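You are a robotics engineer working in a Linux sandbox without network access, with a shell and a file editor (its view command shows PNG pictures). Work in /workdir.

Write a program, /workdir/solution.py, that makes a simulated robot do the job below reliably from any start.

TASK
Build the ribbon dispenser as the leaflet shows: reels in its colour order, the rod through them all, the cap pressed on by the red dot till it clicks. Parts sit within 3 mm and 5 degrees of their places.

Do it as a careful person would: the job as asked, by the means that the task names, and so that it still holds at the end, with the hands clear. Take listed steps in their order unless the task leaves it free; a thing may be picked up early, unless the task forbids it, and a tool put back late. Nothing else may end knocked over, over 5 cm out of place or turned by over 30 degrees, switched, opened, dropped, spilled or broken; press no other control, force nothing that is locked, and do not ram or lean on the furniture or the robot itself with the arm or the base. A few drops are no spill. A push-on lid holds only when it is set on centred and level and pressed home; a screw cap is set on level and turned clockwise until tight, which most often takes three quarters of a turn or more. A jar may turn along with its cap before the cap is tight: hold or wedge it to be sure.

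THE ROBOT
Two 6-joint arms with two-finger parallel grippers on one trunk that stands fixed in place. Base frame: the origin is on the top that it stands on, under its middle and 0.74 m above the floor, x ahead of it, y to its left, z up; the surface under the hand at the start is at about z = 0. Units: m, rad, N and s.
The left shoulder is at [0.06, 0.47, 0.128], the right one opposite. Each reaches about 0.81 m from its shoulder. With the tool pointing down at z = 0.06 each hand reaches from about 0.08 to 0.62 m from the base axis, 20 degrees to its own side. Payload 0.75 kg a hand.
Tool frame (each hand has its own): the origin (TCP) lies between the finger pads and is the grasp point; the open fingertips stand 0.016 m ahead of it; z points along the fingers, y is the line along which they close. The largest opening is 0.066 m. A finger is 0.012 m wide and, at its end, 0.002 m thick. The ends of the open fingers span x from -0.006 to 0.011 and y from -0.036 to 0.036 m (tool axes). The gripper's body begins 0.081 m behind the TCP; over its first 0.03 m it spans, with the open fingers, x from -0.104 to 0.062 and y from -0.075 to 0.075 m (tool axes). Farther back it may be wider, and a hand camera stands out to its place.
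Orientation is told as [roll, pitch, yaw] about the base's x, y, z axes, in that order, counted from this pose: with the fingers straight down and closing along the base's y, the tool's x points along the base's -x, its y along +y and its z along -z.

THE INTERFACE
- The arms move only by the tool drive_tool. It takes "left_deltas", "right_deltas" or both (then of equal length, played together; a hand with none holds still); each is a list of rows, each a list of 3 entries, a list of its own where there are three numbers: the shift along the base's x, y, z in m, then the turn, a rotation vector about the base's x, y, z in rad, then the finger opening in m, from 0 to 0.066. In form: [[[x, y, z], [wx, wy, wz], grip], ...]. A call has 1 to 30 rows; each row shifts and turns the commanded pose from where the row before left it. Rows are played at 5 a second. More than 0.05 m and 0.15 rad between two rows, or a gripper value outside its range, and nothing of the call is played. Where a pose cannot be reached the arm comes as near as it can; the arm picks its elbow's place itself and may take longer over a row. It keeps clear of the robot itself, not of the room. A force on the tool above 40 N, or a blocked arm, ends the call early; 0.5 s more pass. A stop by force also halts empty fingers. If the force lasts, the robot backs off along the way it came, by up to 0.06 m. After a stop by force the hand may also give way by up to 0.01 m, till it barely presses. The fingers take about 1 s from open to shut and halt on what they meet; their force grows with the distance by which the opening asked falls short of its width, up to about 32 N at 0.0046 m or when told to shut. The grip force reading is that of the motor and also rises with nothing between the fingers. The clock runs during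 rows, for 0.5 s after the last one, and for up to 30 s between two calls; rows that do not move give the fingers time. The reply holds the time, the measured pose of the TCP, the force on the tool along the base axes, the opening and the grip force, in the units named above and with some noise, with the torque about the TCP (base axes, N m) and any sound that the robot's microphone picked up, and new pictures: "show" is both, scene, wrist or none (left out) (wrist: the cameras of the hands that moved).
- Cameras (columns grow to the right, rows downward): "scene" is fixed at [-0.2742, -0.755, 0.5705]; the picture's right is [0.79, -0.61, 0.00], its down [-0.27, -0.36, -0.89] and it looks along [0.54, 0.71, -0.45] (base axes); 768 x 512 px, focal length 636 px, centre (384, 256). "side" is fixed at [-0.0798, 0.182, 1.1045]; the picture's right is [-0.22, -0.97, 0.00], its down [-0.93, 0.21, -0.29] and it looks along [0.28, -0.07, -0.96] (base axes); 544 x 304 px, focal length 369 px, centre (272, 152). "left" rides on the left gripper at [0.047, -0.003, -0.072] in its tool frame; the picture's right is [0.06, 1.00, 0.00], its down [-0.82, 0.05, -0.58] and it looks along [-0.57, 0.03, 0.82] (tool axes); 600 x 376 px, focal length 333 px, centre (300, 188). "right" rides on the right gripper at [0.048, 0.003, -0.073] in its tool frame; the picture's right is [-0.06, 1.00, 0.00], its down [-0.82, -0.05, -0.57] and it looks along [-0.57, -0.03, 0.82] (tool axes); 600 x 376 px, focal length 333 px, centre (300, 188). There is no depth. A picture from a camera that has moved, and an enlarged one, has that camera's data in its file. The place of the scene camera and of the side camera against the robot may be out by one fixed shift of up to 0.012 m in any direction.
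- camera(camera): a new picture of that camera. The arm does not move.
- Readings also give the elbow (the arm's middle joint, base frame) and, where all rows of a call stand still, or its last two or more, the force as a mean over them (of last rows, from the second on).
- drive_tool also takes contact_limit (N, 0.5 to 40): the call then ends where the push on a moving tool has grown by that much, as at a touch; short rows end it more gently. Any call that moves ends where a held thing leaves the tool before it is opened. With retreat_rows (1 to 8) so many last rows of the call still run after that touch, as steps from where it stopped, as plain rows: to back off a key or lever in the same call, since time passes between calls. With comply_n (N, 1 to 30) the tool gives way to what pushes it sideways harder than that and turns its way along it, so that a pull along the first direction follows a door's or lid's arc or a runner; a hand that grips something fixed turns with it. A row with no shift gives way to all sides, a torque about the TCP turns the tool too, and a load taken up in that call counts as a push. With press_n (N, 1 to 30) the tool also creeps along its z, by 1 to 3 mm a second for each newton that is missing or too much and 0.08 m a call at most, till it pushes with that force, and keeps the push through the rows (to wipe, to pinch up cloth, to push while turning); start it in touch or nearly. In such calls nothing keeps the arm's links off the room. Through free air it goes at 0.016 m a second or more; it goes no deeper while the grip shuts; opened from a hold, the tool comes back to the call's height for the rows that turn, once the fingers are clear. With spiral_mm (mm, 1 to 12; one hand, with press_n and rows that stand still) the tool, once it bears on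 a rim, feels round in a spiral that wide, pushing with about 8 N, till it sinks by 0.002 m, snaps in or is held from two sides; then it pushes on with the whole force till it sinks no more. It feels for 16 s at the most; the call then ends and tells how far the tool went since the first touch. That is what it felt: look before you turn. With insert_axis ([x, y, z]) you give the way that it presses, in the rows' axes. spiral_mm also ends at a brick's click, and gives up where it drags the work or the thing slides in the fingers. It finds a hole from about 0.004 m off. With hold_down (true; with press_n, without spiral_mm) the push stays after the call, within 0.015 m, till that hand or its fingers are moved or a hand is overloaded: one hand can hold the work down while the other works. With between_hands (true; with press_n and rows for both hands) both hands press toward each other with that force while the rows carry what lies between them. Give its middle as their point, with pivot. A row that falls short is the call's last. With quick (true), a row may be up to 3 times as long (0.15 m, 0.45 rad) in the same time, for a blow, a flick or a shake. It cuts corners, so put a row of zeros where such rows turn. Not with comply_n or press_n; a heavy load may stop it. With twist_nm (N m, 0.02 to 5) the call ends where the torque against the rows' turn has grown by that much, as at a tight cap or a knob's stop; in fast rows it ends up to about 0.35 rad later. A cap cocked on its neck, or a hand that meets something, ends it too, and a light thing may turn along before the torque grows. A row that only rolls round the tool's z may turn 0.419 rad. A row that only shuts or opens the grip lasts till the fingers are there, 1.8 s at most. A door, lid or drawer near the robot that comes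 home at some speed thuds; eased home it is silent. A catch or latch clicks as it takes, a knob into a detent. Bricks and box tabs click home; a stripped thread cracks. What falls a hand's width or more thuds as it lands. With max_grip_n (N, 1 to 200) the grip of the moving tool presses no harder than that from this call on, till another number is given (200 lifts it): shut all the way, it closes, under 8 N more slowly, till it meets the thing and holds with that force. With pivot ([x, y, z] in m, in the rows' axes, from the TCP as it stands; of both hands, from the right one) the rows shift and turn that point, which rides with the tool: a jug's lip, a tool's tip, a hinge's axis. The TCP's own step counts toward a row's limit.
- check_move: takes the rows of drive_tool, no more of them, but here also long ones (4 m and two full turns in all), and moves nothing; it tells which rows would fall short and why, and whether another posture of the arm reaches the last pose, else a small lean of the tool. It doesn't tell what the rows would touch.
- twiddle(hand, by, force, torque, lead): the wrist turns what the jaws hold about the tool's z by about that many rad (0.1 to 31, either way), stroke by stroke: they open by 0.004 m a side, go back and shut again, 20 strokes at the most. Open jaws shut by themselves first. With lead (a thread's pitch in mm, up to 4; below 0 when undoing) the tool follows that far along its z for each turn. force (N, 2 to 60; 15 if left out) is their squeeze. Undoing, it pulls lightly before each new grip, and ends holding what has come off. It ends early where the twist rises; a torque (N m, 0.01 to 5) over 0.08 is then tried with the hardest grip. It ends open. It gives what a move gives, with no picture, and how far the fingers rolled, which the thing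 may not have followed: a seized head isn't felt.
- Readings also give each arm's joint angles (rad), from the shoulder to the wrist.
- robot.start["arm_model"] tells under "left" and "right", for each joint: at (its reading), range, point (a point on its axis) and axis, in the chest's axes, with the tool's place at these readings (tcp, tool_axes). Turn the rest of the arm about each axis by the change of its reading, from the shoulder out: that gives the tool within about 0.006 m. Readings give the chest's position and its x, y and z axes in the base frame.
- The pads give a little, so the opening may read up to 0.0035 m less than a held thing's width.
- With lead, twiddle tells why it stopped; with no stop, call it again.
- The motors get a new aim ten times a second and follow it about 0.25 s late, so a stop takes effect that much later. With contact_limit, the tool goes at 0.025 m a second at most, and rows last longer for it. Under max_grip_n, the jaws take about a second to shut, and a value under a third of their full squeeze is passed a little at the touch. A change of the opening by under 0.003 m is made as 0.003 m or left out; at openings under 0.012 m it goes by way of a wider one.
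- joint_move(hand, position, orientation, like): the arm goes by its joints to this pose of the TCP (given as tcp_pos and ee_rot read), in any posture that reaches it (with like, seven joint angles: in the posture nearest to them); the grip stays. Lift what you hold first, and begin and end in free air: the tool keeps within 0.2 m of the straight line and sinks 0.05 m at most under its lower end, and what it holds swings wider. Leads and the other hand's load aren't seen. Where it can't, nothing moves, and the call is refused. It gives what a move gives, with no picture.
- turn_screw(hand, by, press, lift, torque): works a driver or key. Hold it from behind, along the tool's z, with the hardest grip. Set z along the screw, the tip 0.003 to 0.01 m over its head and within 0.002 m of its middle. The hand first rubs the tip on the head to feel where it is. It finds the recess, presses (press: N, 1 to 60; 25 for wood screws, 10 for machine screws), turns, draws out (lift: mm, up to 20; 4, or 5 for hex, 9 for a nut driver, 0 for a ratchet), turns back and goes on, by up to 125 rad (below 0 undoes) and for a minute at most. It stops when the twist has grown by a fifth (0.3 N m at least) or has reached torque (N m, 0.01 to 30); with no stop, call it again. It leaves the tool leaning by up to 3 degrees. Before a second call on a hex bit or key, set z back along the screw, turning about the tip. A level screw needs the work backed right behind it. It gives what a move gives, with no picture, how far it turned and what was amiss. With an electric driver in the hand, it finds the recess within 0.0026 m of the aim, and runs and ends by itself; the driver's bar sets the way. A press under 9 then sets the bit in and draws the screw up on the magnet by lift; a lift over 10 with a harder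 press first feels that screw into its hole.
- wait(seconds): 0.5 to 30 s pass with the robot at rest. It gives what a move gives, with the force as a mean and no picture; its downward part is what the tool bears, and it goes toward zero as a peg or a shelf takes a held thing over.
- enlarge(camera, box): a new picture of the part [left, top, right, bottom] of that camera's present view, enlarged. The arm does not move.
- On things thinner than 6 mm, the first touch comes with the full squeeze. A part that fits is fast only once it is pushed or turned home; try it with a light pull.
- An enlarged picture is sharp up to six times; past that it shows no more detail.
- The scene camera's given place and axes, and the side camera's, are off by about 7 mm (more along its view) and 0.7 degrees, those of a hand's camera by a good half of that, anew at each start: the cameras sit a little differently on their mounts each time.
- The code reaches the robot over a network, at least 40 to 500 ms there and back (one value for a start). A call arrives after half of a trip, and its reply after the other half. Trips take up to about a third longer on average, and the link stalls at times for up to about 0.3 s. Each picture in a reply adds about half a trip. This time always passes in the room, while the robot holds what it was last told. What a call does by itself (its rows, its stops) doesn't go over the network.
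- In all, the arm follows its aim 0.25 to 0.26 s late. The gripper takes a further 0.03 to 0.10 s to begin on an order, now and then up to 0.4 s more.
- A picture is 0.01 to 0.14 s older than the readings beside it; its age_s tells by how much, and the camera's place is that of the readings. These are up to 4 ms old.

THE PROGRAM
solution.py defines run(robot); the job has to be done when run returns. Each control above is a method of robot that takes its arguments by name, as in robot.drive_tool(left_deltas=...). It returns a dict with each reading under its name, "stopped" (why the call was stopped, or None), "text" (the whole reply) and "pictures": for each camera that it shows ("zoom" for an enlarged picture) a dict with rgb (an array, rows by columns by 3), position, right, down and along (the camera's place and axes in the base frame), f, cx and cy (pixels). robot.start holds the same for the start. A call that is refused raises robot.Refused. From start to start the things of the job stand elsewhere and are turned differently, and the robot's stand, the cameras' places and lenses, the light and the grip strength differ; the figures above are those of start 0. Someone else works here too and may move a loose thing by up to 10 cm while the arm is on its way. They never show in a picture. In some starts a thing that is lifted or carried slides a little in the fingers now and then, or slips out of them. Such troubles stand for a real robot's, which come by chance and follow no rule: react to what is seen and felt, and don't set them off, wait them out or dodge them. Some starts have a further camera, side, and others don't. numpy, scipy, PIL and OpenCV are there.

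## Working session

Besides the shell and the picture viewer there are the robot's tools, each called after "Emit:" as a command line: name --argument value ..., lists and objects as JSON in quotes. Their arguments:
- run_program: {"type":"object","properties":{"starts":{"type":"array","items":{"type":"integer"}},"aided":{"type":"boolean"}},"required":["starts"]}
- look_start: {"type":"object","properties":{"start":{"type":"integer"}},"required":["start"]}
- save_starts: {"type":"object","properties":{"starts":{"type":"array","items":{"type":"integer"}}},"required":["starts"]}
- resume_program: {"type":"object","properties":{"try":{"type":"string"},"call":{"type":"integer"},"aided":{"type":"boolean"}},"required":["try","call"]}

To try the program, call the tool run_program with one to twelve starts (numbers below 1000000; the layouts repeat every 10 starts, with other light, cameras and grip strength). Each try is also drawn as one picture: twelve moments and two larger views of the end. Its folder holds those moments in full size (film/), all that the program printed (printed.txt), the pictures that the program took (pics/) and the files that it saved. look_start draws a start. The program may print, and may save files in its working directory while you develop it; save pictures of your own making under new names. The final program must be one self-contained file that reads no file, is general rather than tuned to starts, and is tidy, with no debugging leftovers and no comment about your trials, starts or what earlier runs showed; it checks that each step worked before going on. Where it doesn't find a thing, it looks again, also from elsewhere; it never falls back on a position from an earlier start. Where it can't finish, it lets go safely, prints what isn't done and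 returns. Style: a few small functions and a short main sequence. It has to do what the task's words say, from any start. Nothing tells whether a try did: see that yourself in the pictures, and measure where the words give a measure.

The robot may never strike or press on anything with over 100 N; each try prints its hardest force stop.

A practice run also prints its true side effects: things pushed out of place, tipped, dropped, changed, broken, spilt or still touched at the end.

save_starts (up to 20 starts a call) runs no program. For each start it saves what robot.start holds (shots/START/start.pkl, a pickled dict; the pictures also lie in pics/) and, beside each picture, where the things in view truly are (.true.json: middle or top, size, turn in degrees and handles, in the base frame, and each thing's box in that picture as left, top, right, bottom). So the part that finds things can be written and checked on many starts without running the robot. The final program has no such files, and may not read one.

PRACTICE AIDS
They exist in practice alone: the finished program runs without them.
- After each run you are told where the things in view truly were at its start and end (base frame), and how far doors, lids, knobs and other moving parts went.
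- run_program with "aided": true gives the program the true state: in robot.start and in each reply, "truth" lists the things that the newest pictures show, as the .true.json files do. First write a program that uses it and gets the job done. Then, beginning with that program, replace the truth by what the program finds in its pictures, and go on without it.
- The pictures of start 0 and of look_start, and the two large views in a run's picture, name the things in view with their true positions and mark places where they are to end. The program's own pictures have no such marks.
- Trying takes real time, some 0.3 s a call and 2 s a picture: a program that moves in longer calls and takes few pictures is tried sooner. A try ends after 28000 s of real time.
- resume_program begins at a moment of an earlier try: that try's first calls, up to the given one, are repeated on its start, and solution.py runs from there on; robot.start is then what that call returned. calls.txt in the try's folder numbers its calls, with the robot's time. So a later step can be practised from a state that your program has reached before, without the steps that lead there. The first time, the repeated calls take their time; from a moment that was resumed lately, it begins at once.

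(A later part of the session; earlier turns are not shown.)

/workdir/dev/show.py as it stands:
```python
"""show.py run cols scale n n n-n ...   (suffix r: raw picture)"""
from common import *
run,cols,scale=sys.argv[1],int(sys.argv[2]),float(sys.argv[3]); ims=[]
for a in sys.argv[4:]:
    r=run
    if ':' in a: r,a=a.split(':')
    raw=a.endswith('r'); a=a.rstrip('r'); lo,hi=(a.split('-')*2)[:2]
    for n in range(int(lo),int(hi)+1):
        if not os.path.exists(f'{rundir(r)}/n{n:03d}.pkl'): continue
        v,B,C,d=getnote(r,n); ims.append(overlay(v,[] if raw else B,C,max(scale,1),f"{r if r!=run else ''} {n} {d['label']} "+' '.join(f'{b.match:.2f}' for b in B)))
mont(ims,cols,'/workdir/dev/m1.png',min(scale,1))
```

Emit:
run_program --starts '[4,8,1,0]'

```text
start 4: the program ran to its end; ended at 270 s after 128 calls; force stops 0; side effects: none; picture: runs/013_start4/film.png
truly, at the start (base frame, m): dispenser base middle [0.173, -0.049, 0.018], turned -73.0 degrees; dispenser cheek middle [0.267, -0.218, 0.043], turned -98.0 degrees; dispenser cheek middle [0.258, -0.277, 0.043], turned -98.0 degrees; red satin reel middle [0.178, 0.183, 0.038], turned -75.0 degrees; yellow satin reel middle [0.147, 0.3, 0.038], turned -75.0 degrees; green satin reel middle [0.193, 0.125, 0.038], turned -75.0 degrees; blue satin reel middle [0.162, 0.241, 0.038], turned -75.0 degrees; guide bar middle [0.244, -0.376, 0.024], turned -98.0 degrees; reel rod middle [0.028, 0.206, 0.024], turned 24.0 degrees; red rod cap middle [0.075, -0.286, 0.02], turned 73.0 degrees; parts board middle [0.253, -0.312, 0.009], turned -98.0 degrees; orange overlock cone middle [0.53, 0.455, 0.051], turned -90.0 degrees; reel cradle middle [0.17, 0.212, 0.008], turned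 -75.0 degrees; teal overlock cone middle [0.55, 0.53, 0.051], turned -90.0 degrees; cap rest middle [0.075, -0.286, 0.006], turned -107.0 degrees
truly, at the end (base frame, m): dispenser base middle [0.172, -0.05, 0.018], turned -73.0 degrees; dispenser cheek middle [0.206, -0.129, 0.045], turned -73.0 degrees; dispenser cheek middle [0.159, 0.029, 0.042], turned -74.0 degrees; red satin reel middle [0.177, 0.183, 0.038], turned -75.0 degrees; yellow satin reel middle [0.146, 0.299, 0.038], turned -75.0 degrees; green satin reel middle [0.192, 0.125, 0.038], turned -75.0 degrees; blue satin reel middle [0.2, -0.107, 0.054], turned -72.0 degrees; guide bar middle [0.245, -0.375, 0.024], turned -98.0 degrees; reel rod middle [0.028, 0.206, 0.024], turned 24.0 degrees; red rod cap middle [0.075, -0.286, 0.02], turned 73.0 degrees; parts board middle [0.254, -0.311, 0.009], turned -98.0 degrees; cap rest middle [0.075, -0.286, 0.006], turned -107.0 degrees; leaflet middle [0.467, -0.025, 0.133], turned -81.0 degrees; reel cradle middle [0.169, 0.212, 0.008], turned -75.0 degrees; rod rest middle [0.031, 0.202, 0.012], turned -66.0 degrees
 -0.16]
[c68 t146] #19 watch ['BASE 0.94/166 [-0.   0.5  0.1  0.1  0.3 -0.2]', 'CHEEK 0.95/75', 'CHEEK 0.81/220 [ 5.1 -0.1  2.2  0.6  2.2 -0.6]']
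[c71 t152] #20 watch ['BASE 0.94/206 [-0.1  0.   0.3  0.2  0.1 -0. ]', 'CHEEK 0.97/89', 'CHEEK 0.74/221 [ 0.2 -0.1  0.  -0.3  0.5 -1.2]']
[c71 t152] line up cheek [ 1.  0. 22.] [ 0.49 -0.18 -0.46 -0.55  0.36 -1.03] in hand [   3.17    0.16    2.25 -177.42   -2.62   26.92]
[c78 t165] #21 watch ['BASE 0.94/232 [-0.5  0.1  0.2  0.   0.   0.2]', 'CHEEK 0.97/94', 'CHEEK 0.78/220 [ 0.1  0.1 -0.   0.1 -0.4  1.1]']
[c78 t165] line up cheek [ 0.   0.  12.5] [ 0.02 -0.38  0.18  0.14 -0.31  0.7 ] in hand [   3.23    0.07    2.26 -177.45   -0.95   27.5 ]
[c79 t170] enter cheek [ 0.63 -0.54  2.83 -0.    0.12 -0.22] [1.2, 2.9, -2.0]
[c80 t170] #22 watch ['BASE 0.80/329 [ 0.3 -0.3 -0.1 -0.1  0.1 -0.1]', 'CHEEK 0.97/98', 'CHEEK 0.78/186 [ 0.  -0.   0.1  0.3  1.4 -0.1]']
[c80 t170] entered cheek [ 0.3  -0.18  3.18  0.34  1.46 -0.17] in hand [   3.22    0.08    2.15 -177.47   -0.95   25.27]
[c81 t174] home [-0.38 -1.05  0.01 -0.01  0.33 -0.4 ] [1.6, 2.5, 1.0]
[c85 t180] #23 watch ['BASE 0.94/422 [-0.1 -0.8 -0.  -0.3  0.1 -0.2]', 'CHEEK 0.98/76', 'CHEEK 0.77/124']
[c85 t180] placed cheek [ 0.02  0.03 -0.35 -0.32  0.02 -0.3 ]
[c91 t194] #24 red reel ['REEL 1.00/125 [ 1.3 -0.5 -1.6 -0.  -0.5  5.3]']
[c91 t194] #25 yellow reel ['REEL 0.95/91 [-1.   0.8  4.4 -0.  -0.2  4.8]']
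[c91 t194] #26 green reel ['REEL 0.98/116 [-0.2 -0.1 -2.   0.  -0.6  5. ]']
[c91 t194] #27 blue reel ['REEL 0.98/124 [  3.9   3.   -0.8  -0.2   0.3 -14.7]']
[c92 t194] lean 20
[c96 t205] #28 pick blue reel ['REEL 0.96/353 [-1.   0.4 -0.7 -0.2  0.3 -0.8]']
[c99 t212] grip 53.9 29.0 [ 0.63 -0.18  0.2  -0.13  0.37 -0.07]
[c104 t223] #29 watch ['BASE 0.95/201 [ 3.   1.4  2.5  0.1 -0.2 -0.4]', 'CHEEK 0.00/0', 'CHEEK 1.00/38', 'REEL 0.97/429 [-1.3 -0.   2.4 -0.6 -0.8 -0.3]']
[c106 t229] #30 watch ['BASE 0.94/212 [ 0.4  0.3  0.3  0.2 -0.4  0.4]', 'CHEEK 0.00/0', 'CHEEK 0.00/0', 'REEL 0.97/429 [-0.1  0.   0.   0.   0.1  0. ]']
[c106 t229] line up blue reel [-6.  0. 14.] [-0.03  0.96  0.3  -0.09  0.33 -0.16] in hand [   1.42   -0.03    3.41    0.32 -174.69   -0.86]
[c123 t262] down [ 1.57  0.76  1.13  0.02 -0.68  0.17]
[c127 t268] #31 watch ['BASE 0.84/258 [-0.  -0.3  1.8  0.1  0.1 -0.1]', 'CHEEK 0.00/0', 'CHEEK 0.71/92', 'REEL 0.29/338']
[c127 t268] placed blue reel [ 1.57  0.76  1.13  0.02 -0.68  0.17]
[c128 t268] lean 20
Not done: the left arm does not reach far enough

start 8: the program ran to its end; ended at 240 s after 120 calls; force stops 0; side effects: none; picture: runs/013_start8/film.png
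truly, at the start (base frame, m): dispenser base middle [0.143, 0.023, 0.018], turned -75.0 degrees; dispenser cheek middle [0.201, -0.144, 0.043], turned -95.0 degrees; dispenser cheek middle [0.195, -0.204, 0.043], turned -95.0 degrees; red satin reel middle [0.23, 0.293, 0.038], turned -90.0 degrees; yellow satin reel middle [0.231, 0.413, 0.038], turned -90.0 degrees; green satin reel middle [0.23, 0.233, 0.038], turned -90.0 degrees; blue satin reel middle [0.231, 0.353, 0.038], turned -90.0 degrees; guide bar middle [0.187, -0.304, 0.024], turned -95.0 degrees; reel rod middle [0.008, 0.249, 0.024], turned -28.0 degrees; red rod cap middle [0.035, -0.22, 0.02], turned 71.0 degrees; orange overlock cone middle [0.53, 0.505, 0.051], turned -90.0 degrees; reel cradle middle [0.23, 0.323, 0.008], turned -90.0 degrees; teal overlock cone middle [0.55, 0.58, 0.051], turned -90.0 degrees; parts board middle [0.192, -0.239, 0.009], turned -95.0 degrees
truly, at the end (base frame, m): dispenser base middle [0.143, 0.019, 0.018], turned -76.0 degrees; dispenser cheek middle [0.172, -0.056, 0.042], turned -76.0 degrees; dispenser cheek middle [0.132, 0.099, 0.042], turned -75.0 degrees; red satin reel middle [0.23, 0.293, 0.038], turned -90.0 degrees; yellow satin reel middle [0.231, 0.413, 0.038], turned -90.0 degrees; green satin reel middle [0.23, 0.233, 0.038], turned -90.0 degrees; blue satin reel middle [0.231, 0.353, 0.038], turned -90.0 degrees; guide bar middle [0.187, -0.303, 0.024], turned -95.0 degrees; reel rod middle [0.008, 0.249, 0.024], turned -28.0 degrees; red rod cap middle [0.035, -0.22, 0.02], turned 71.0 degrees; reel cradle middle [0.23, 0.323, 0.008], turned -90.0 degrees; rod rest middle [0.007, 0.244, 0.012], turned -117.0 degrees; orange overlock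 cone middle [0.53, 0.505, 0.051], turned -90.0 degrees; parts board middle [0.193, -0.238, 0.009], turned -95.0 degrees; teal overlock cone middle [0.55, 0.58, 0.051], turned -90.0 degrees; leaflet middle [0.431, 0.017, 0.133], turned -102.0 degrees
.3]']
[c72 t146] entered cheek [ 0.54  0.29  2.07 -0.06  0.77 -0.74] in hand [ -1.7   -0.22  -4.66 176.49   0.26 -34.43]
[c73 t150] home [ 0.16 -0.06  0.37 -0.01  0.2  -0.05] [-0.2, -3.6, 1.1]
[c77 t156] #20 watch ['BASE 0.94/161 [-0.7 -1.5 -1.  -0.1  0.4 -0.2]', 'CHEEK 0.89/137']
[c77 t156] placed cheek [ 0.05  0.08 -0.58 -0.41  0.68 -0.13]
[c78 t156] lean 20
[c82 t165] #21 pick cheek ['CHEEK 0.75/179 [ 1.9  4.4  2.6  0.7 -0.3  1.2]']
[c87 t175] grip 54.9 32.9 [-1.23 -0.54 -0.51  0.01 -0.2   0.06]
[c91 t183] #22 watch ['BASE 0.94/160 [ 0.4  1.4  0.8 -0.1  0.5 -0.3]', 'CHEEK 0.94/50', 'CHEEK 0.86/220 [ 1.4  0.2  0.6 -0.8 -0.7  0.7]']
[c93 t187] #23 watch ['BASE 0.94/182 [ 0.2  0.3 -0.1  0.1 -0.1 -0. ]', 'CHEEK 0.99/65', 'CHEEK 0.85/219 [-0.1  0.   0.   0.1 -0.2  0.2]']
[c93 t187] line up cheek [ 1.  0. 22.] [ 0.31  0.47 -1.01  0.02 -0.07  0.01] in hand [  0.03  -0.28  -3.89 176.27  -1.16 -32.39]
[c98 t196] #24 watch ['BASE 0.84/215 [-0.6  0.4  0.1 -0.1 -0.   0. ]', 'CHEEK 0.98/80', 'CHEEK 0.85/219 [-0.  -0.   0.  -0.2 -0.1  0.1]']
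[c98 t196] line up cheek [ 0.   0.  12.5] [ 0.78 -0.99  0.05  0.04  0.02  0.18] in hand [  0.01  -0.26  -3.89 176.08  -1.29 -32.44]
[c103 t204] #25 watch ['BASE 0.88/207 [-0.4 -0.  -0.   0.1  0.  -0. ]', 'CHEEK 0.98/78', 'CHEEK 0.85/219 [ 0.  -0.  -0.  -0.  -0.1  0. ]']
[c103 t204] line up cheek [ 0.   0.  12.5] [-0.08 -0.03  0.49 -0.11 -0.    0.16] in hand [  0.03  -0.25  -3.89 176.02  -1.36 -32.61]
[c104 t208] enter cheek [ 0.38 -0.09  3.67  0.01 -0.    0.05] [-0.4, -0.9, -3.2]
[c105 t208] #26 watch ['BASE 0.82/247 [ 0.2 -0.1  0.3 -0.1  0.1  0.1]', 'CHEEK 0.99/88', 'CHEEK 0.86/185 [ 0.1 -0.   0.1  0.6  0.7  0.2]']
[c105 t208] entered cheek [ 0.28 -0.21  3.61  0.73  0.68  0.15] in hand [  0.1   -0.23  -4.01 176.81  -1.83 -31.55]
[c106 t212] home [ 0.14 -0.46 -0.39  0.11  0.02 -0.02] [-0.2, -1.8, -0.9]
[c110 t218] #27 watch ['BASE 0.94/378 [-0.6 -1.6 -0.2  0.2  0.1 -0. ]', 'CHEEK 0.96/76', 'CHEEK 0.81/133']
[c110 t218] placed cheek [-0.09  0.13 -0.82  0.06 -0.68 -0.08]
[c116 t232] #28 red reel ['REEL 0.99/120 [  2.5  -1.9  -3.5  -0.4  -0.6 -20.7]']
[c116 t232] #29 yellow reel ['REEL 0.94/104 [  3.6   0.3  14.4  -0.1   1.8 -20.1]']
[c116 t232] #30 green reel ['REEL 1.00/122 [-2.6 -1.6 -1.1 -0.1 -0.7 -0.5]']
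[c116 t232] #31 blue reel ['REEL 0.96/124 [ 4.1  1.2 17.4  0.5  2.1 -1.1]']
[c117 t232] lean 20
[c120 t240] #32 pick blue reel ['REEL 0.53/298 [ 22.2   1.4 -16.7  -0.    1.1  -1.1]']
Not done: the blue reel is not where it was

start 1: the program ran to its end; ended at 480 s after 278 calls; force stops 0; side effects: rd rod is still touched; picture: runs/013_start1/film.png
truly, at the start (base frame, m): dispenser base middle [0.183, -0.087, 0.018], turned -89.0 degrees; dispenser cheek middle [0.308, -0.195, 0.043], turned -88.0 degrees; dispenser cheek middle [0.31, -0.255, 0.043], turned -88.0 degrees; red satin reel middle [0.168, 0.205, 0.038], turned -99.0 degrees; yellow satin reel middle [0.186, 0.323, 0.038], turned -99.0 degrees; green satin reel middle [0.159, 0.146, 0.038], turned -99.0 degrees; blue satin reel middle [0.177, 0.264, 0.038], turned -99.0 degrees; guide bar middle [0.313, -0.355, 0.024], turned -88.0 degrees; reel rod middle [0.022, 0.214, 0.024], turned 8.0 degrees; red rod cap middle [0.024, -0.224, 0.02], turned 115.0 degrees; leaflet middle [0.417, 0.077, 0.133], turned -93.0 degrees; parts board middle [0.311, -0.29, 0.009], turned -88.0 degrees; reel cradle middle [0.173, 0.235, 0.008], turned -99.0 degrees; rod rest middle [0.024, 0.21, 0.012], turned -82.0 degrees; orange overlock cone middle [0.53, 0.405, 0.051], turned -90.0 degrees; cap rest middle [0.024, -0.224, 0.006], turned -65.0 degrees
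truly, at the end (base frame, m): dispenser base middle [0.183, -0.089, 0.018], turned -89.0 degrees; dispenser cheek middle [0.194, -0.169, 0.042], turned -89.0 degrees; dispenser cheek middle [0.191, -0.009, 0.042], turned -89.0 degrees; red satin reel middle [0.192, -0.029, 0.048], turned -89.0 degrees; yellow satin reel middle [0.192, -0.07, 0.048], turned -89.0 degrees; green satin reel middle [0.193, -0.11, 0.048], turned -89.0 degrees; blue satin reel middle [0.194, -0.151, 0.048], turned -89.0 degrees; guide bar middle [0.313, -0.355, 0.024], turned -88.0 degrees; reel rod middle [0.192, -0.082, 0.048], turned 3.0 degrees; red rod cap middle [0.024, -0.224, 0.02], turned 115.0 degrees; cap rest middle [0.024, -0.224, 0.006], turned -65.0 degrees; reel cradle middle [0.167, 0.236, 0.008], turned -99.0 degrees; leaflet middle [0.417, 0.077, 0.133], turned -93.0 degrees; rod rest middle [0.022, 0.21, 0.012], turned -82.0 degrees; parts board middle [0.311, -0.29, 0.009], turned -88.0 degrees
 'CHEEK 0.96/83', 'CHEEK 0.00/0', 'REEL 1.00/10', 'REEL 0.00/0', 'REEL 0.00/0', 'REEL 0.00/0', 'ROD 0.30/154']
[c256 t442] rod [-77.37   1.15 -10.36   0.27 -10.04  -0.77]
[c258 t444] #54 watch ['BASE 0.88/1 [-1.   0.2  0.2 -0.1 -0.   0.3]', 'CHEEK 0.98/63', 'CHEEK 0.00/0', 'REEL 0.00/0', 'REEL 0.00/0', 'REEL 0.00/0', 'REEL 0.00/0', 'ROD 0.90/107 [ 1.7 -0.9 -1.9  0.   5.9  1.2]']
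[c258 t444] rod [-68.86   0.54  -5.51   0.32  -4.09   0.14]
[c259 t448] slide -56.91 [-58.38  -0.13  -0.71  -0.17   0.31  -0.01] [-1.1, 1.9, -1.7]
[c260 t450] slide -44.95 [-44.34  -0.19  -0.36  -0.12  -0.05   0.08] [1.0, -3.3, -0.3]
[c261 t452] slide -33.0 [-33.53   0.01  -0.95  -0.18   0.09  -0.07] [-0.5, -0.2, -3.1]
[c262 t452] #55 watch ['BASE 0.00/0 [ 1.5  0.1 -0.5 -0.   0.1  0.2]', 'CHEEK 1.00/70', 'CHEEK 1.00/3', 'REEL 1.00/23', 'REEL 0.99/87', 'REEL 0.99/12', 'REEL 1.00/16', 'ROD 0.90/97 [-0.2 -0.   0.2  0.  -0.4 -0.1]']
[c262 t452] slid [-33.72  -0.01  -0.72  -0.18  -0.31  -0.13] in hand [ -24.1     0.3     3.53   -1.24 -154.38    0.28]
[c265 t456] #56 watch ['BASE 0.00/0 [ 1.  -0.1 -1.1  0.   0.2 -0.1]', 'CHEEK 1.00/67', 'CHEEK 0.00/0', 'REEL 1.00/18', 'REEL 0.98/100', 'REEL 0.00/0', 'REEL 1.00/16', 'ROD 0.86/95 [ 0.  -0.  -0.  -0.   0.1 -0. ]']
[c265 t456] line up rod [-29.5  -0.   -0. ] [ 0.28  0.24 -0.86  0.11  0.28 -0.12] in hand [ -24.1     0.28    3.57   -1.19 -154.3     0.24]
[c266 t461] enter rod [-18.48   0.87  -0.53   0.05   0.07  -0.04] [0.9, -1.4, 0.0]
[c267 t461] #57 watch ['BASE 0.91/15 [ 0.2 -0.1 -0.7 -0.2  0.7  0.1]', 'CHEEK 0.92/52', 'CHEEK 0.00/0', 'REEL 0.96/43', 'REEL 0.98/92', 'REEL 0.00/0', 'REEL 1.00/18', 'ROD 0.85/94 [ 0.  -0.   0.1  0.  -0.3 -0.1]']
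[c267 t461] entered rod [-19.2    1.09  -1.     0.22  -0.9   -0.24] in hand [ -24.15    0.26    3.51   -1.11 -154.57    0.24]
[c268 t465] slide -9.85 [-9.35  0.73 -0.74  0.14  0.02  0.03] [1.4, -1.8, 0.3]
[c269 t467] slide -0.5 [-0.85 -0.78 -0.45  0.02 -0.14 -0.04] [-0.2, -0.9, -0.3]
[c270 t467] #58 watch ['BASE 0.92/54 [ 1.2  1.2 -0.2  0.8 -0.5 -0. ]', 'CHEEK 0.97/45', 'CHEEK 1.00/8', 'REEL 0.99/48', 'REEL 0.98/106', 'REEL 1.00/10', 'REEL 1.00/21', 'ROD 0.93/95 [-0.1 -0.   0.3  0.  -0.7 -0. ]']
[c270 t467] slid [-1.67 -1.3   0.65 -0.79 -0.34  0.  ] in hand [ -24.19    0.25    3.24   -1.09 -155.27    0.3 ]
[c273 t473] #59 cap ['CAP 0.91/36 [ 1.6  2.6 -8.2  0.   1.8 -4.3]']
[c274 t473] lean 20
[c278 t480] #60 pick cap ['CAP 0.57/82 [-8.4  4.7  1.9 -0.   0.5  0.4]']
Not done: the cap is not where it was

start 0: the program ran to its end; ended at 342 s after 177 calls; force stops 0; side effects: none; picture: runs/013_start0/film.png
truly, at the start (base frame, m): dispenser base middle [0.202, 0.037, 0.018], turned -94.0 degrees; dispenser cheek middle [0.211, -0.124, 0.043], turned -104.0 degrees; dispenser cheek middle [0.196, -0.182, 0.043], turned -104.0 degrees; red satin reel middle [0.249, 0.284, 0.038], turned -61.0 degrees; yellow satin reel middle [0.19, 0.389, 0.038], turned -61.0 degrees; green satin reel middle [0.278, 0.232, 0.038], turned -61.0 degrees; blue satin reel middle [0.219, 0.336, 0.038], turned -61.0 degrees; guide bar middle [0.171, -0.279, 0.024], turned -104.0 degrees; reel rod middle [0.029, 0.167, 0.024], turned 10.0 degrees; red rod cap middle [-0.001, -0.175, 0.02], turned 123.0 degrees; orange overlock cone middle [0.53, 0.505, 0.051], turned -90.0 degrees; teal overlock cone middle [0.55, 0.58, 0.051], turned -90.0 degrees; reel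 cradle middle [0.234, 0.31, 0.008], turned -61.0 degrees; parts board middle [0.188, -0.216, 0.009], turned -104.0 degrees
truly, at the end (base frame, m): dispenser base middle [0.201, 0.032, 0.018], turned -95.0 degrees; dispenser cheek middle [0.204, -0.048, 0.042], turned -96.0 degrees; dispenser cheek middle [0.217, 0.111, 0.042], turned -95.0 degrees; red satin reel middle [0.249, 0.284, 0.038], turned -61.0 degrees; yellow satin reel middle [0.19, 0.389, 0.038], turned -61.0 degrees; green satin reel middle [0.209, 0.012, 0.048], turned -95.0 degrees; blue satin reel middle [0.205, -0.029, 0.048], turned -95.0 degrees; guide bar middle [0.171, -0.279, 0.024], turned -104.0 degrees; reel rod middle [0.029, 0.167, 0.024], turned 10.0 degrees; red rod cap middle [-0.001, -0.175, 0.02], turned 123.0 degrees; reel cradle middle [0.234, 0.31, 0.008], turned -61.0 degrees; rod rest middle [0.03, 0.163, 0.012], turned -80.0 degrees; orange overlock cone middle [0.53, 0.505, 0.051], turned -90.0 degrees; parts board middle [0.188, -0.216, 0.009], turned -104.0 degrees; teal overlock cone middle [0.55, 0.58, 0.051], turned -90.0 degrees; leaflet middle [0.47, 0.051, 0.133], turned -88.0 degrees
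  0.71 -0.55]
[c114 t230] #25 red reel ['REEL 0.97/118 [ 7.4 -2.6  2.4 -0.  -0.5 18.3]']
[c114 t230] #26 yellow reel ['REEL 0.93/102 [ 1.8  9.1 31.5 -0.  -0.6 19. ]']
[c114 t230] #27 green reel ['REEL 0.99/120 [-0.3 -0.7  0.3 -0.1 -0.4 -1.4]']
[c114 t230] #28 blue reel ['REEL 0.95/116 [ -5.6   2.1   3.9   0.2  -0.2 -21.4]']
[c115 t230] lean 20
[c118 t238] #29 pick blue reel ['REEL 0.95/223 [ 1.4  0.4 -3.2 -0.1  0.2 -0.2]']
[c122 t247] grip 54.1 32.6 [-0.31  0.62  0.13 -0.38 -0.01 -0.19]
[c127 t258] #30 watch ['BASE 0.96/171 [-1.   1.3  0.5 -0.1 -0.  -0.1]', 'CHEEK 0.00/0', 'CHEEK 0.97/30', 'REEL 0.94/412 [-0.7 -0.1 -0.1 -0.4  0.  -0.1]']
[c132 t267] #31 watch ['BASE 0.90/242 [ 0.3  0.3  0.2  0.  -0.1  0.1]', 'CHEEK 0.00/0', 'CHEEK 0.00/0', 'REEL 0.95/412 [-0.1  0.   0.  -0.   0.   0. ]']
[c132 t267] line up blue reel [-6.  0. 14.] [ 1.43 -0.8  -0.84 -0.25  0.01 -0.12] in hand [   1.82   -0.05    2.64   -0.09 -159.91   -0.63]
[c136 t275] down [ 0.22  0.09 -0.42  0.09 -0.08  0.05]
[c140 t281] #32 watch ['BASE 0.96/209 [ 0.1 -0.3  0.4 -0.1  0.1 -0.1]', 'CHEEK 0.00/0', 'CHEEK 0.96/77', 'REEL 0.96/310']
[c140 t281] placed blue reel [ 0.23  0.18 -0.4  -0.03 -0.06  0.18]
[c141 t281] lean 20
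[c144 t288] #33 pick green reel ['REEL 0.96/326 [ 2.1  1.5  0.2  0.1  0.7 -0.3]']
[c148 t297] grip 54.1 31.9 [ 1.57  0.44  0.44 -0.19  0.19 -0.14]
[c152 t305] #34 watch ['BASE 0.97/196 [ 0.1  0.2 -0.1  0.5  0.1 -0.1]', 'CHEEK 0.00/0', 'CHEEK 0.00/0', 'REEL 1.00/42', 'REEL 0.96/404 [ 1.6 -0.   0.5 -0.2 -0.3 -0.1]']
[c154 t308] #35 watch ['BASE 0.85/191 [-0.4 -0.1 -0.2 -0.3 -0.1  0.1]', 'CHEEK 0.00/0', 'CHEEK 0.79/44', 'REEL 0.00/0', 'REEL 0.95/404 [-0.   0.   0.   0.1  0.   0. ]']
[c154 t308] line up green reel [-0.  0. 14.] [-0.04  0.35  0.8   0.52  0.04 -0.19] in hand [  -0.65   -0.04    2.89    0.07 -160.28   -0.14]
[c158 t316] down [ 0.02 -0.11  0.14  0.18  0.01  0.04]
[c162 t323] #36 watch ['BASE 0.97/212 [ 0.2 -0.3  0.  -0.1  0.2  0. ]', 'CHEEK 0.00/0', 'CHEEK 0.92/63', 'REEL 0.97/296', 'REEL 0.99/181']
[c162 t323] placed green reel [-0.99  0.24 -0.13  0.24 -0.24  0.11]
[c169 t323] lean 0
[c172 t333] #37 pick yellow reel ['REEL 0.94/255 [  0.3  -4.3 -30.1  -0.1   0.9  -0.5]']
[c175 t338] #38 pick yellow reel ['REEL 0.97/296 [-0.   0.4 -0.1  0.   0.   0. ]']
[c177 t342]   << drive_tool {'left hand out of reach, approached as far as the arm can': "row 5 (row 5: the arm would meet the robot's body; short by 0.009 m and 0.0 rad)"}
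Not done: a move was cut short: out of reach
```

```bash
cd /workdir; for s in 4 8 1 0; do echo "== $s"; grep -E "enter|home|placed|grip|lean|down" runs/013_start$s/printed.txt | cut -c1-150; done; sed -n '/#44 /,/#54 /p' runs/013_start1/printed.txt | cut -c1-260; cd dev; python3 show.py 013_start4 3 1 29 30 31 013_start8:31 013_start8:32 013_start0:26 013_start0:37 013_start0:38 013_start1:60r
```

```text
== 4
[c27 t62] lean 20
[c36 t81] grip 54.8 29.4 [-2.1   0.53 -0.18 -0.09 -0.28 -0.02]
[c49 t110] enter cheek [ 1.79 -0.42  2.6  -0.15 -0.01 -0.11] [-3.4, -7.6, -1.6]
[c50 t110] entered cheek [ 0.43 -0.12  2.89  0.29  1.02  0.28] in hand [   1.     -0.03   -5.76 -176.75    0.54   31.77]
[c51 t114] home [ 0.16  0.03  0.55  0.17  0.19 -0.12] [-0.6, -0.7, -0.8]
[c55 t120] placed cheek [ 0.5   0.25 -0.25 -0.23  0.63 -0.68]
[c56 t120] lean 20
[c64 t138] grip 55.1 28.8 [-1.12  0.57 -0.63  0.06 -0.22 -0.16]
[c79 t170] enter cheek [ 0.63 -0.54  2.83 -0.    0.12 -0.22] [1.2, 2.9, -2.0]
[c80 t170] entered cheek [ 0.3  -0.18  3.18  0.34  1.46 -0.17] in hand [   3.22    0.08    2.15 -177.47   -0.95   25.27]
[c81 t174] home [-0.38 -1.05  0.01 -0.01  0.33 -0.4 ] [1.6, 2.5, 1.0]
[c85 t180] placed cheek [ 0.02  0.03 -0.35 -0.32  0.02 -0.3 ]
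[c92 t194] lean 20
[c99 t212] grip 53.9 29.0 [ 0.63 -0.18  0.2  -0.13  0.37 -0.07]
[c123 t262] down [ 1.57  0.76  1.13  0.02 -0.68  0.17]
[c127 t268] placed blue reel [ 1.57  0.76  1.13  0.02 -0.68  0.17]
[c128 t268] lean 20
== 8
[c28 t61] lean 20
[c36 t79] grip 54.7 32.8 [ 0.33 -1.03  0.06 -0.05 -0.04 -0.24]
[c50 t108] enter cheek [-1.12  0.96  9.05  0.14  0.52 -0.04] [-1.2, -10.0, 0.8]
[c51 t108] entered cheek [-1.72  0.54  9.33 -0.07 -0.37 -0.09] in hand [ -1.73  -0.25  -4.67 176.43   0.29 -33.35]
[c71 t146] enter cheek [ 0.95 -0.76  1.96  0.03 -0.13  0.12] [1.1, 4.7, 0.3]
[c72 t146] entered cheek [ 0.54  0.29  2.07 -0.06  0.77 -0.74] in hand [ -1.7   -0.22  -4.66 176.49   0.26 -34.43]
[c73 t150] home [ 0.16 -0.06  0.37 -0.01  0.2  -0.05] [-0.2, -3.6, 1.1]
[c77 t156] placed cheek [ 0.05  0.08 -0.58 -0.41  0.68 -0.13]
[c78 t156] lean 20
[c87 t175] grip 54.9 32.9 [-1.23 -0.54 -0.51  0.01 -0.2   0.06]
[c104 t208] enter cheek [ 0.38 -0.09  3.67  0.01 -0.    0.05] [-0.4, -0.9, -3.2]
[c105 t208] entered cheek [ 0.28 -0.21  3.61  0.73  0.68  0.15] in hand [  0.1   -0.23  -4.01 176.81  -1.83 -31.55]
[c106 t212] home [ 0.14 -0.46 -0.39  0.11  0.02 -0.02] [-0.2, -1.8, -0.9]
[c110 t218] placed cheek [-0.09  0.13 -0.82  0.06 -0.68 -0.08]
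[c117 t232] lean 20
== 1
[c31 t60] lean 20
[c38 t74] grip 54.9 24.2 [-0.7  -0.49  0.02 -0.   -0.24 -0.09]
[c54 t101] enter cheek [0.1  0.46 4.09 0.09 0.   0.13] [1.0, -1.2, -0.9]
[c55 t101] entered cheek [0.27 0.16 4.33 0.57 0.96 0.92] in hand [   0.61   -0.     -3.38 -176.87    1.68   31.92]
[c56 t103] home [0.48 0.19 1.04 0.17 0.24 0.18] [-1.5, -1.8, -2.3]
[c57 t105] home [0.19 0.04 0.77 0.24 0.01 0.38] [2.5, 5.4, 0.5]
[c61 t110] placed cheek [-0.31 -0.08 -0.55 -0.08  0.28  0.38]
[c62 t110] lean 20
[c68 t121] grip 54.9 24.1 [0.79 0.12 0.   0.13 0.21 0.02]
[c79 t139] enter cheek [-0.25  0.24  3.59  0.16 -0.07  0.3 ] [1.8, 6.7, 1.0]
[c80 t139] entered cheek [-0.51  0.22  3.8   0.62  0.82  0.57] in hand [ -1.27  -0.17  -3.88 177.    -1.4  -30.63]
[c81 t141] home [-0.5   0.45  0.16  0.2   0.26  0.01] [-0.1, 2.1, 0.6]
[c85 t146] placed cheek [-0.56  0.54 -0.75 -0.01 -0.07 -0.21]
[c92 t158] lean 20
[c103 t180] grip 54.2 23.9 [ 0.51 -0.66  0.51  0.04  0.01 -0.17]
[c122 t213] down [ 1.11  0.53 -0.1   0.13 -0.21  0.1 ]
[c126 t219] placed blue reel [ 0.98  0.4  -0.18  0.07 -0.42  0.24]
[c127 t219] lean 20
[c134 t233] grip 54.2 23.6 [-0.31 -0.99 -0.39 -0.09 -0.23 -0.09]
[c150 t261] down [ 0.23  0.61  0.04  0.17 -0.17 -0.1 ]
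[c154 t267] placed green reel [-0.92  0.22  0.11  0.17 -0.13  0.24]
[c155 t267] lean 20
[c165 t286] grip 54.2 23.9 [ 0.09 -0.66 -0.13  0.1   0.1  -0.05]
[c177 t308] down [ 0.57  0.24 -0.37 -0.01  0.01 -0.06]
[c181 t314] placed yellow reel [ 0.19  0.21  0.15 -0.26 -0.14  0.01]
[c182 t314] lean 20
[c189 t328] grip 54.2 24.3 [-0.3  -1.04  0.1   0.18 -0.26  0.25]
[c202 t350] down [-0.44  0.34 -0.64  0.04 -0.14 -0.17]
[c206 t356] placed red reel [ 0.27  0.22 -0.3  -0.09 -0.4  -0.  ]
[c212 t366] lean 15
[c227 t393] grip 6.8 23.9 [ 0.07 -0.09  0.13 -0.1  -0.04 -0.19]
[c236 t408] enter rod [-179.61    0.62   -0.21    0.12    0.08   -0.07] [1.0, 0.3, -1.6]
[c237 t408] entered rod [-179.68    0.01   -1.19    0.16   -1.04   -0.02] in hand [  55.64    0.29   -7.82    0.46 -167.78   -0.1 ]
[c251 t434] placed rod [-77.37   1.15 -10.36   0.27 -10.04  -0.77]
[c266 t461] enter rod [-18.48   0.87  -0.53   0.05   0.07  -0.04] [0.9, -1.4, 0.0]
[c267 t461] entered rod [-19.2    1.09  -1.     0.22  -0.9   -0.24] in hand [ -24.15    0.26    3.51   -1.11 -154.57    0.24]
[c274 t473] lean 20
== 0
[c30 t65] lean 20
[c37 t81] grip 54.7 32.1 [-1.02 -0.09 -0.09 -0.08 -0.21  0.07]
[c62 t130] enter cheek [0.04 0.17 6.67 0.18 0.2  0.09] [-0.4, 0.6, -1.0]
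[c63 t130] entered cheek [-0.15 -0.02  6.75  0.12  1.16 -0.35] in hand [   0.01   -0.01   -1.88 -176.63    0.94   31.72]
[c64 t134] home [ 0.77 -0.1   2.32  0.13  0.35 -0.12] [-2.5, -4.7, -1.3]
[c65 t136] home [ 1.3  -0.24  2.22 -0.    0.13  0.03] [-2.6, -9.6, -2.3]
[c66 t138] home [ 1.21 -0.34  0.94 -0.02 -0.04  0.03] [0.6, 4.9, 0.9]
[c67 t140] home [ 2.2  -0.16  0.04 -0.16 -0.27  0.18] [-2.0, -4.6, -1.4]
[c71 t146] placed cheek [ 0.59  0.07 -0.29 -0.19  0.27 -0.23]
[c72 t146] lean 20
[c84 t170] grip 54.9 31.5 [ 0.38  0.24 -0.27 -0.01 -0.03 -0.04]
[c99 t200] enter cheek [-0.04 -0.22  4.75  0.17  0.03  0.04] [0.7, 1.9, -0.4]
[c100 t200] entered cheek [-0.1  -0.09  4.67 -0.04  1.03 -0.04] in hand [  -0.73    0.03   -0.17 -176.95    0.23   30.93]
[c101 t204] home [-0.67  0.04  2.31  0.05  0.32  0.28] [-2.7, -4.1, -0.3]
[c102 t206] home [-0.78  0.03  2.21  0.17  0.43  0.24] [0.6, -0.4, 1.9]
[c103 t208] home [-0.6   0.28  2.12  0.07  0.33 -0.3 ] [-1.4, -2.5, 1.3]
[c104 t210] home [-0.68 -0.04  2.12  0.08  0.39 -0.29] [-2.7, -7.0, -0.9]
[c108 t216] placed cheek [-0.14  0.25  0.25 -0.33  0.71 -0.55]
[c115 t230] lean 20
[c122 t247] grip 54.1 32.6 [-0.31  0.62  0.13 -0.38 -0.01 -0.19]
[c136 t275] down [ 0.22  0.09 -0.42  0.09 -0.08  0.05]
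[c140 t281] placed blue reel [ 0.23  0.18 -0.4  -0.03 -0.06  0.18]
[c141 t281] lean 20
[c148 t297] grip 54.1 31.9 [ 1.57  0.44  0.44 -0.19  0.19 -0.14]
[c158 t316] down [ 0.02 -0.11  0.14  0.18  0.01  0.04]
[c162 t323] placed green reel [-0.99  0.24 -0.13  0.24 -0.24  0.11]
[c169 t323] lean 0
[c211 t366] #44 rod ['ROD 0.95/129 [ 0.7 -1.4 -0.8 -0.1  0.7 -0. ]']
[c212 t366] lean 15
[c221 t382] #45 pick rod ['ROD 1.00/125 [-0.3  2.3  1.2  0.   0.5  0.2]']
[c227 t393] grip 6.8 23.9 [ 0.07 -0.09  0.13 -0.1  -0.04 -0.19]
[c231 t400] #46 watch ['BASE 1.00/11 [ 0.1  1.1  0.3 -0.1 -0.2  0. ]', 'CHEEK 0.98/33', 'CHEEK 0.00/0', 'REEL 1.00/3', 'REEL 0.00/0', 'REEL 0.00/0', 'REEL 0.00/0', 'ROD 0.92/108 [-0.4  0.1 -2.  -0.  -1.2 -0.2]']
[c235 t406] #47 watch ['BASE 1.00/10 [ 0.4  0.3 -0.4 -0.1 -0.1  0.1]', 'CHEEK 0.97/36', 'CHEEK 0.00/0', 'REEL 1.00/4', 'REEL 0.00/0', 'REEL 0.00/0', 'REEL 0.00/0', 'ROD 0.94/104 [-0.4  0.1 -0.8  0.  -0.4 -0. ]']
[c235 t406] line up rod [-189.5   -0.    -0. ] [-0.15  0.61 -0.41 -0.03 -0.47 -0.12] in hand [  55.4     0.21   -8.81    0.34 -166.66   -0.04]
[c236 t408] enter rod [-179.61    0.62   -0.21    0.12    0.08   -0.07] [1.0, 0.3, -1.6]
[c237 t408] #48 watch ['BASE 0.97/8 [ 0.  -0.  -0.  -0.1 -0.  -0.1]', 'CHEEK 0.99/36', 'CHEEK 0.00/0', 'REEL 0.66/1', 'REEL 0.00/0', 'REEL 0.00/0', 'REEL 0.00/0', 'ROD 0.89/98 [-0.   0.1 -1.  -0.  -1.1 -0.1]']
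[c237 t408] entered rod [-179.68    0.01   -1.19    0.16   -1.04   -0.02] in hand [  55.64    0.29   -7.82    0.46 -167.78   -0.1 ]
[c238 t410] slide -167.26 [-168.07    1.52   -1.45    0.06    0.13   -0.03] [-1.7, 5.6, -2.5]
[c239 t412] slide -154.84 [-154.8    -0.29   -0.33    0.11    0.32    0.1 ] [-1.4, 3.3, -3.8]
[c240 t414] slide -142.42 [-142.28   -0.05   -0.46   -0.15    0.09    0.09] [-1.2, 0.6, -1.4]
[c241 t417] slide -130.0 [-130.72    0.04   -0.87    0.18    0.      0.11] [0.5, 0.4, -1.0]
[c242 t417] #49 watch ['BASE 0.94/2 [-0.5 -0.6  0.5 -0.  -0.2 -0.6]', 'CHEEK 0.95/44', 'CHEEK 0.00/0', 'REEL 0.97/30', 'REEL 1.00/2', 'REEL 0.00/0', 'REEL 0.00/0', 'ROD 0.70/80 [-0.   0.2 -1.  -0.  -1.5 -0.3]']
[c242 t417] slid [-130.24   -1.33   -1.77    0.16   -1.37    0.43] in hand [  55.86    0.53   -6.85    0.84 -169.3    -0.19]
[c243 t420] slide -115.68 [-115.43   -0.05   -0.54    0.14   -0.1     0.04] [-0.9, 0.8, -1.1]
[c244 t423] slide -101.12 [-101.15    0.58   -0.51   -0.08    0.01   -0.01] [0.0, 2.5, -2.3]
[c245 t425] slide -86.56 [-87.37  -0.14  -0.52  -0.34   0.01  -0.01] [-2.9, 9.2, -2.5]
[c246 t427] slide -72.0 [-71.    -0.03  -0.03   0.1   -0.13  -0.09] [-1.6, 2.2, -0.1]
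[c247 t427] #50 watch ['BASE 0.85/88 [-0.3  0.5 -0.9 -0.1  0.6  0.7]', 'CHEEK 1.00/24', 'CHEEK 0.00/0', 'REEL 1.00/70', 'REEL 1.00/69', 'REEL 0.87/12', 'REEL 0.00/0', 'ROD 0.92/49 [ 0.   0.9 -0.1 -0.   4.4 -1.1]']
[c247 t427] slid [-77.36   2.18  -9.95   0.37 -10.33  -1.82] in hand [  63.84    1.42    0.99    2.55 -178.91   -0.05]
[c251 t434] #51 watch ['BASE 0.96/238 [ 0.2 -0.8  0.2 -0.  -0.2 -0. ]', 'CHEEK 0.97/122', 'CHEEK 0.97/41', 'REEL 0.99/190', 'REEL 1.00/178', 'REEL 0.58/148', 'REEL 0.99/126', 'ROD 0.89/54']
[c251 t434] placed rod [-77.37   1.15 -10.36   0.27 -10.04  -0.77]
[c254 t439] #52 watch ['BASE 0.96/147 [-0.1  0.2 -0.4  0.1  0.1 -0. ]', 'CHEEK 1.00/90', 'CHEEK 1.00/27', 'REEL 1.00/78', 'REEL 0.96/103', 'REEL 0.62/73', 'REEL 0.94/31', 'ROD 0.44/158']
[c254 t439] rod [-77.37   1.15 -10.36   0.27 -10.04  -0.77]
[c256 t442] #53 watch ['BASE 0.93/65 [-0.9  0.2  0.2  0.   0.2 -0. ]', 'CHEEK 0.96/83', 'CHEEK 0.00/0', 'REEL 1.00/10', 'REEL 0.00/0', 'REEL 0.00/0', 'REEL 0.00/0', 'ROD 0.30/154']
[c256 t442] rod [-77.37   1.15 -10.36   0.27 -10.04  -0.77]
[c258 t444] #54 watch ['BASE 0.88/1 [-1.   0.2  0.2 -0.1 -0.   0.3]', 'CHEEK 0.98/63', 'CHEEK 0.00/0', 'REEL 0.00/0', 'REEL 0.00/0', 'REEL 0.00/0', 'REEL 0.00/0', 'ROD 0.90/107 [ 1.7 -0.9 -1.9  0.   5.9  1.2]']
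```

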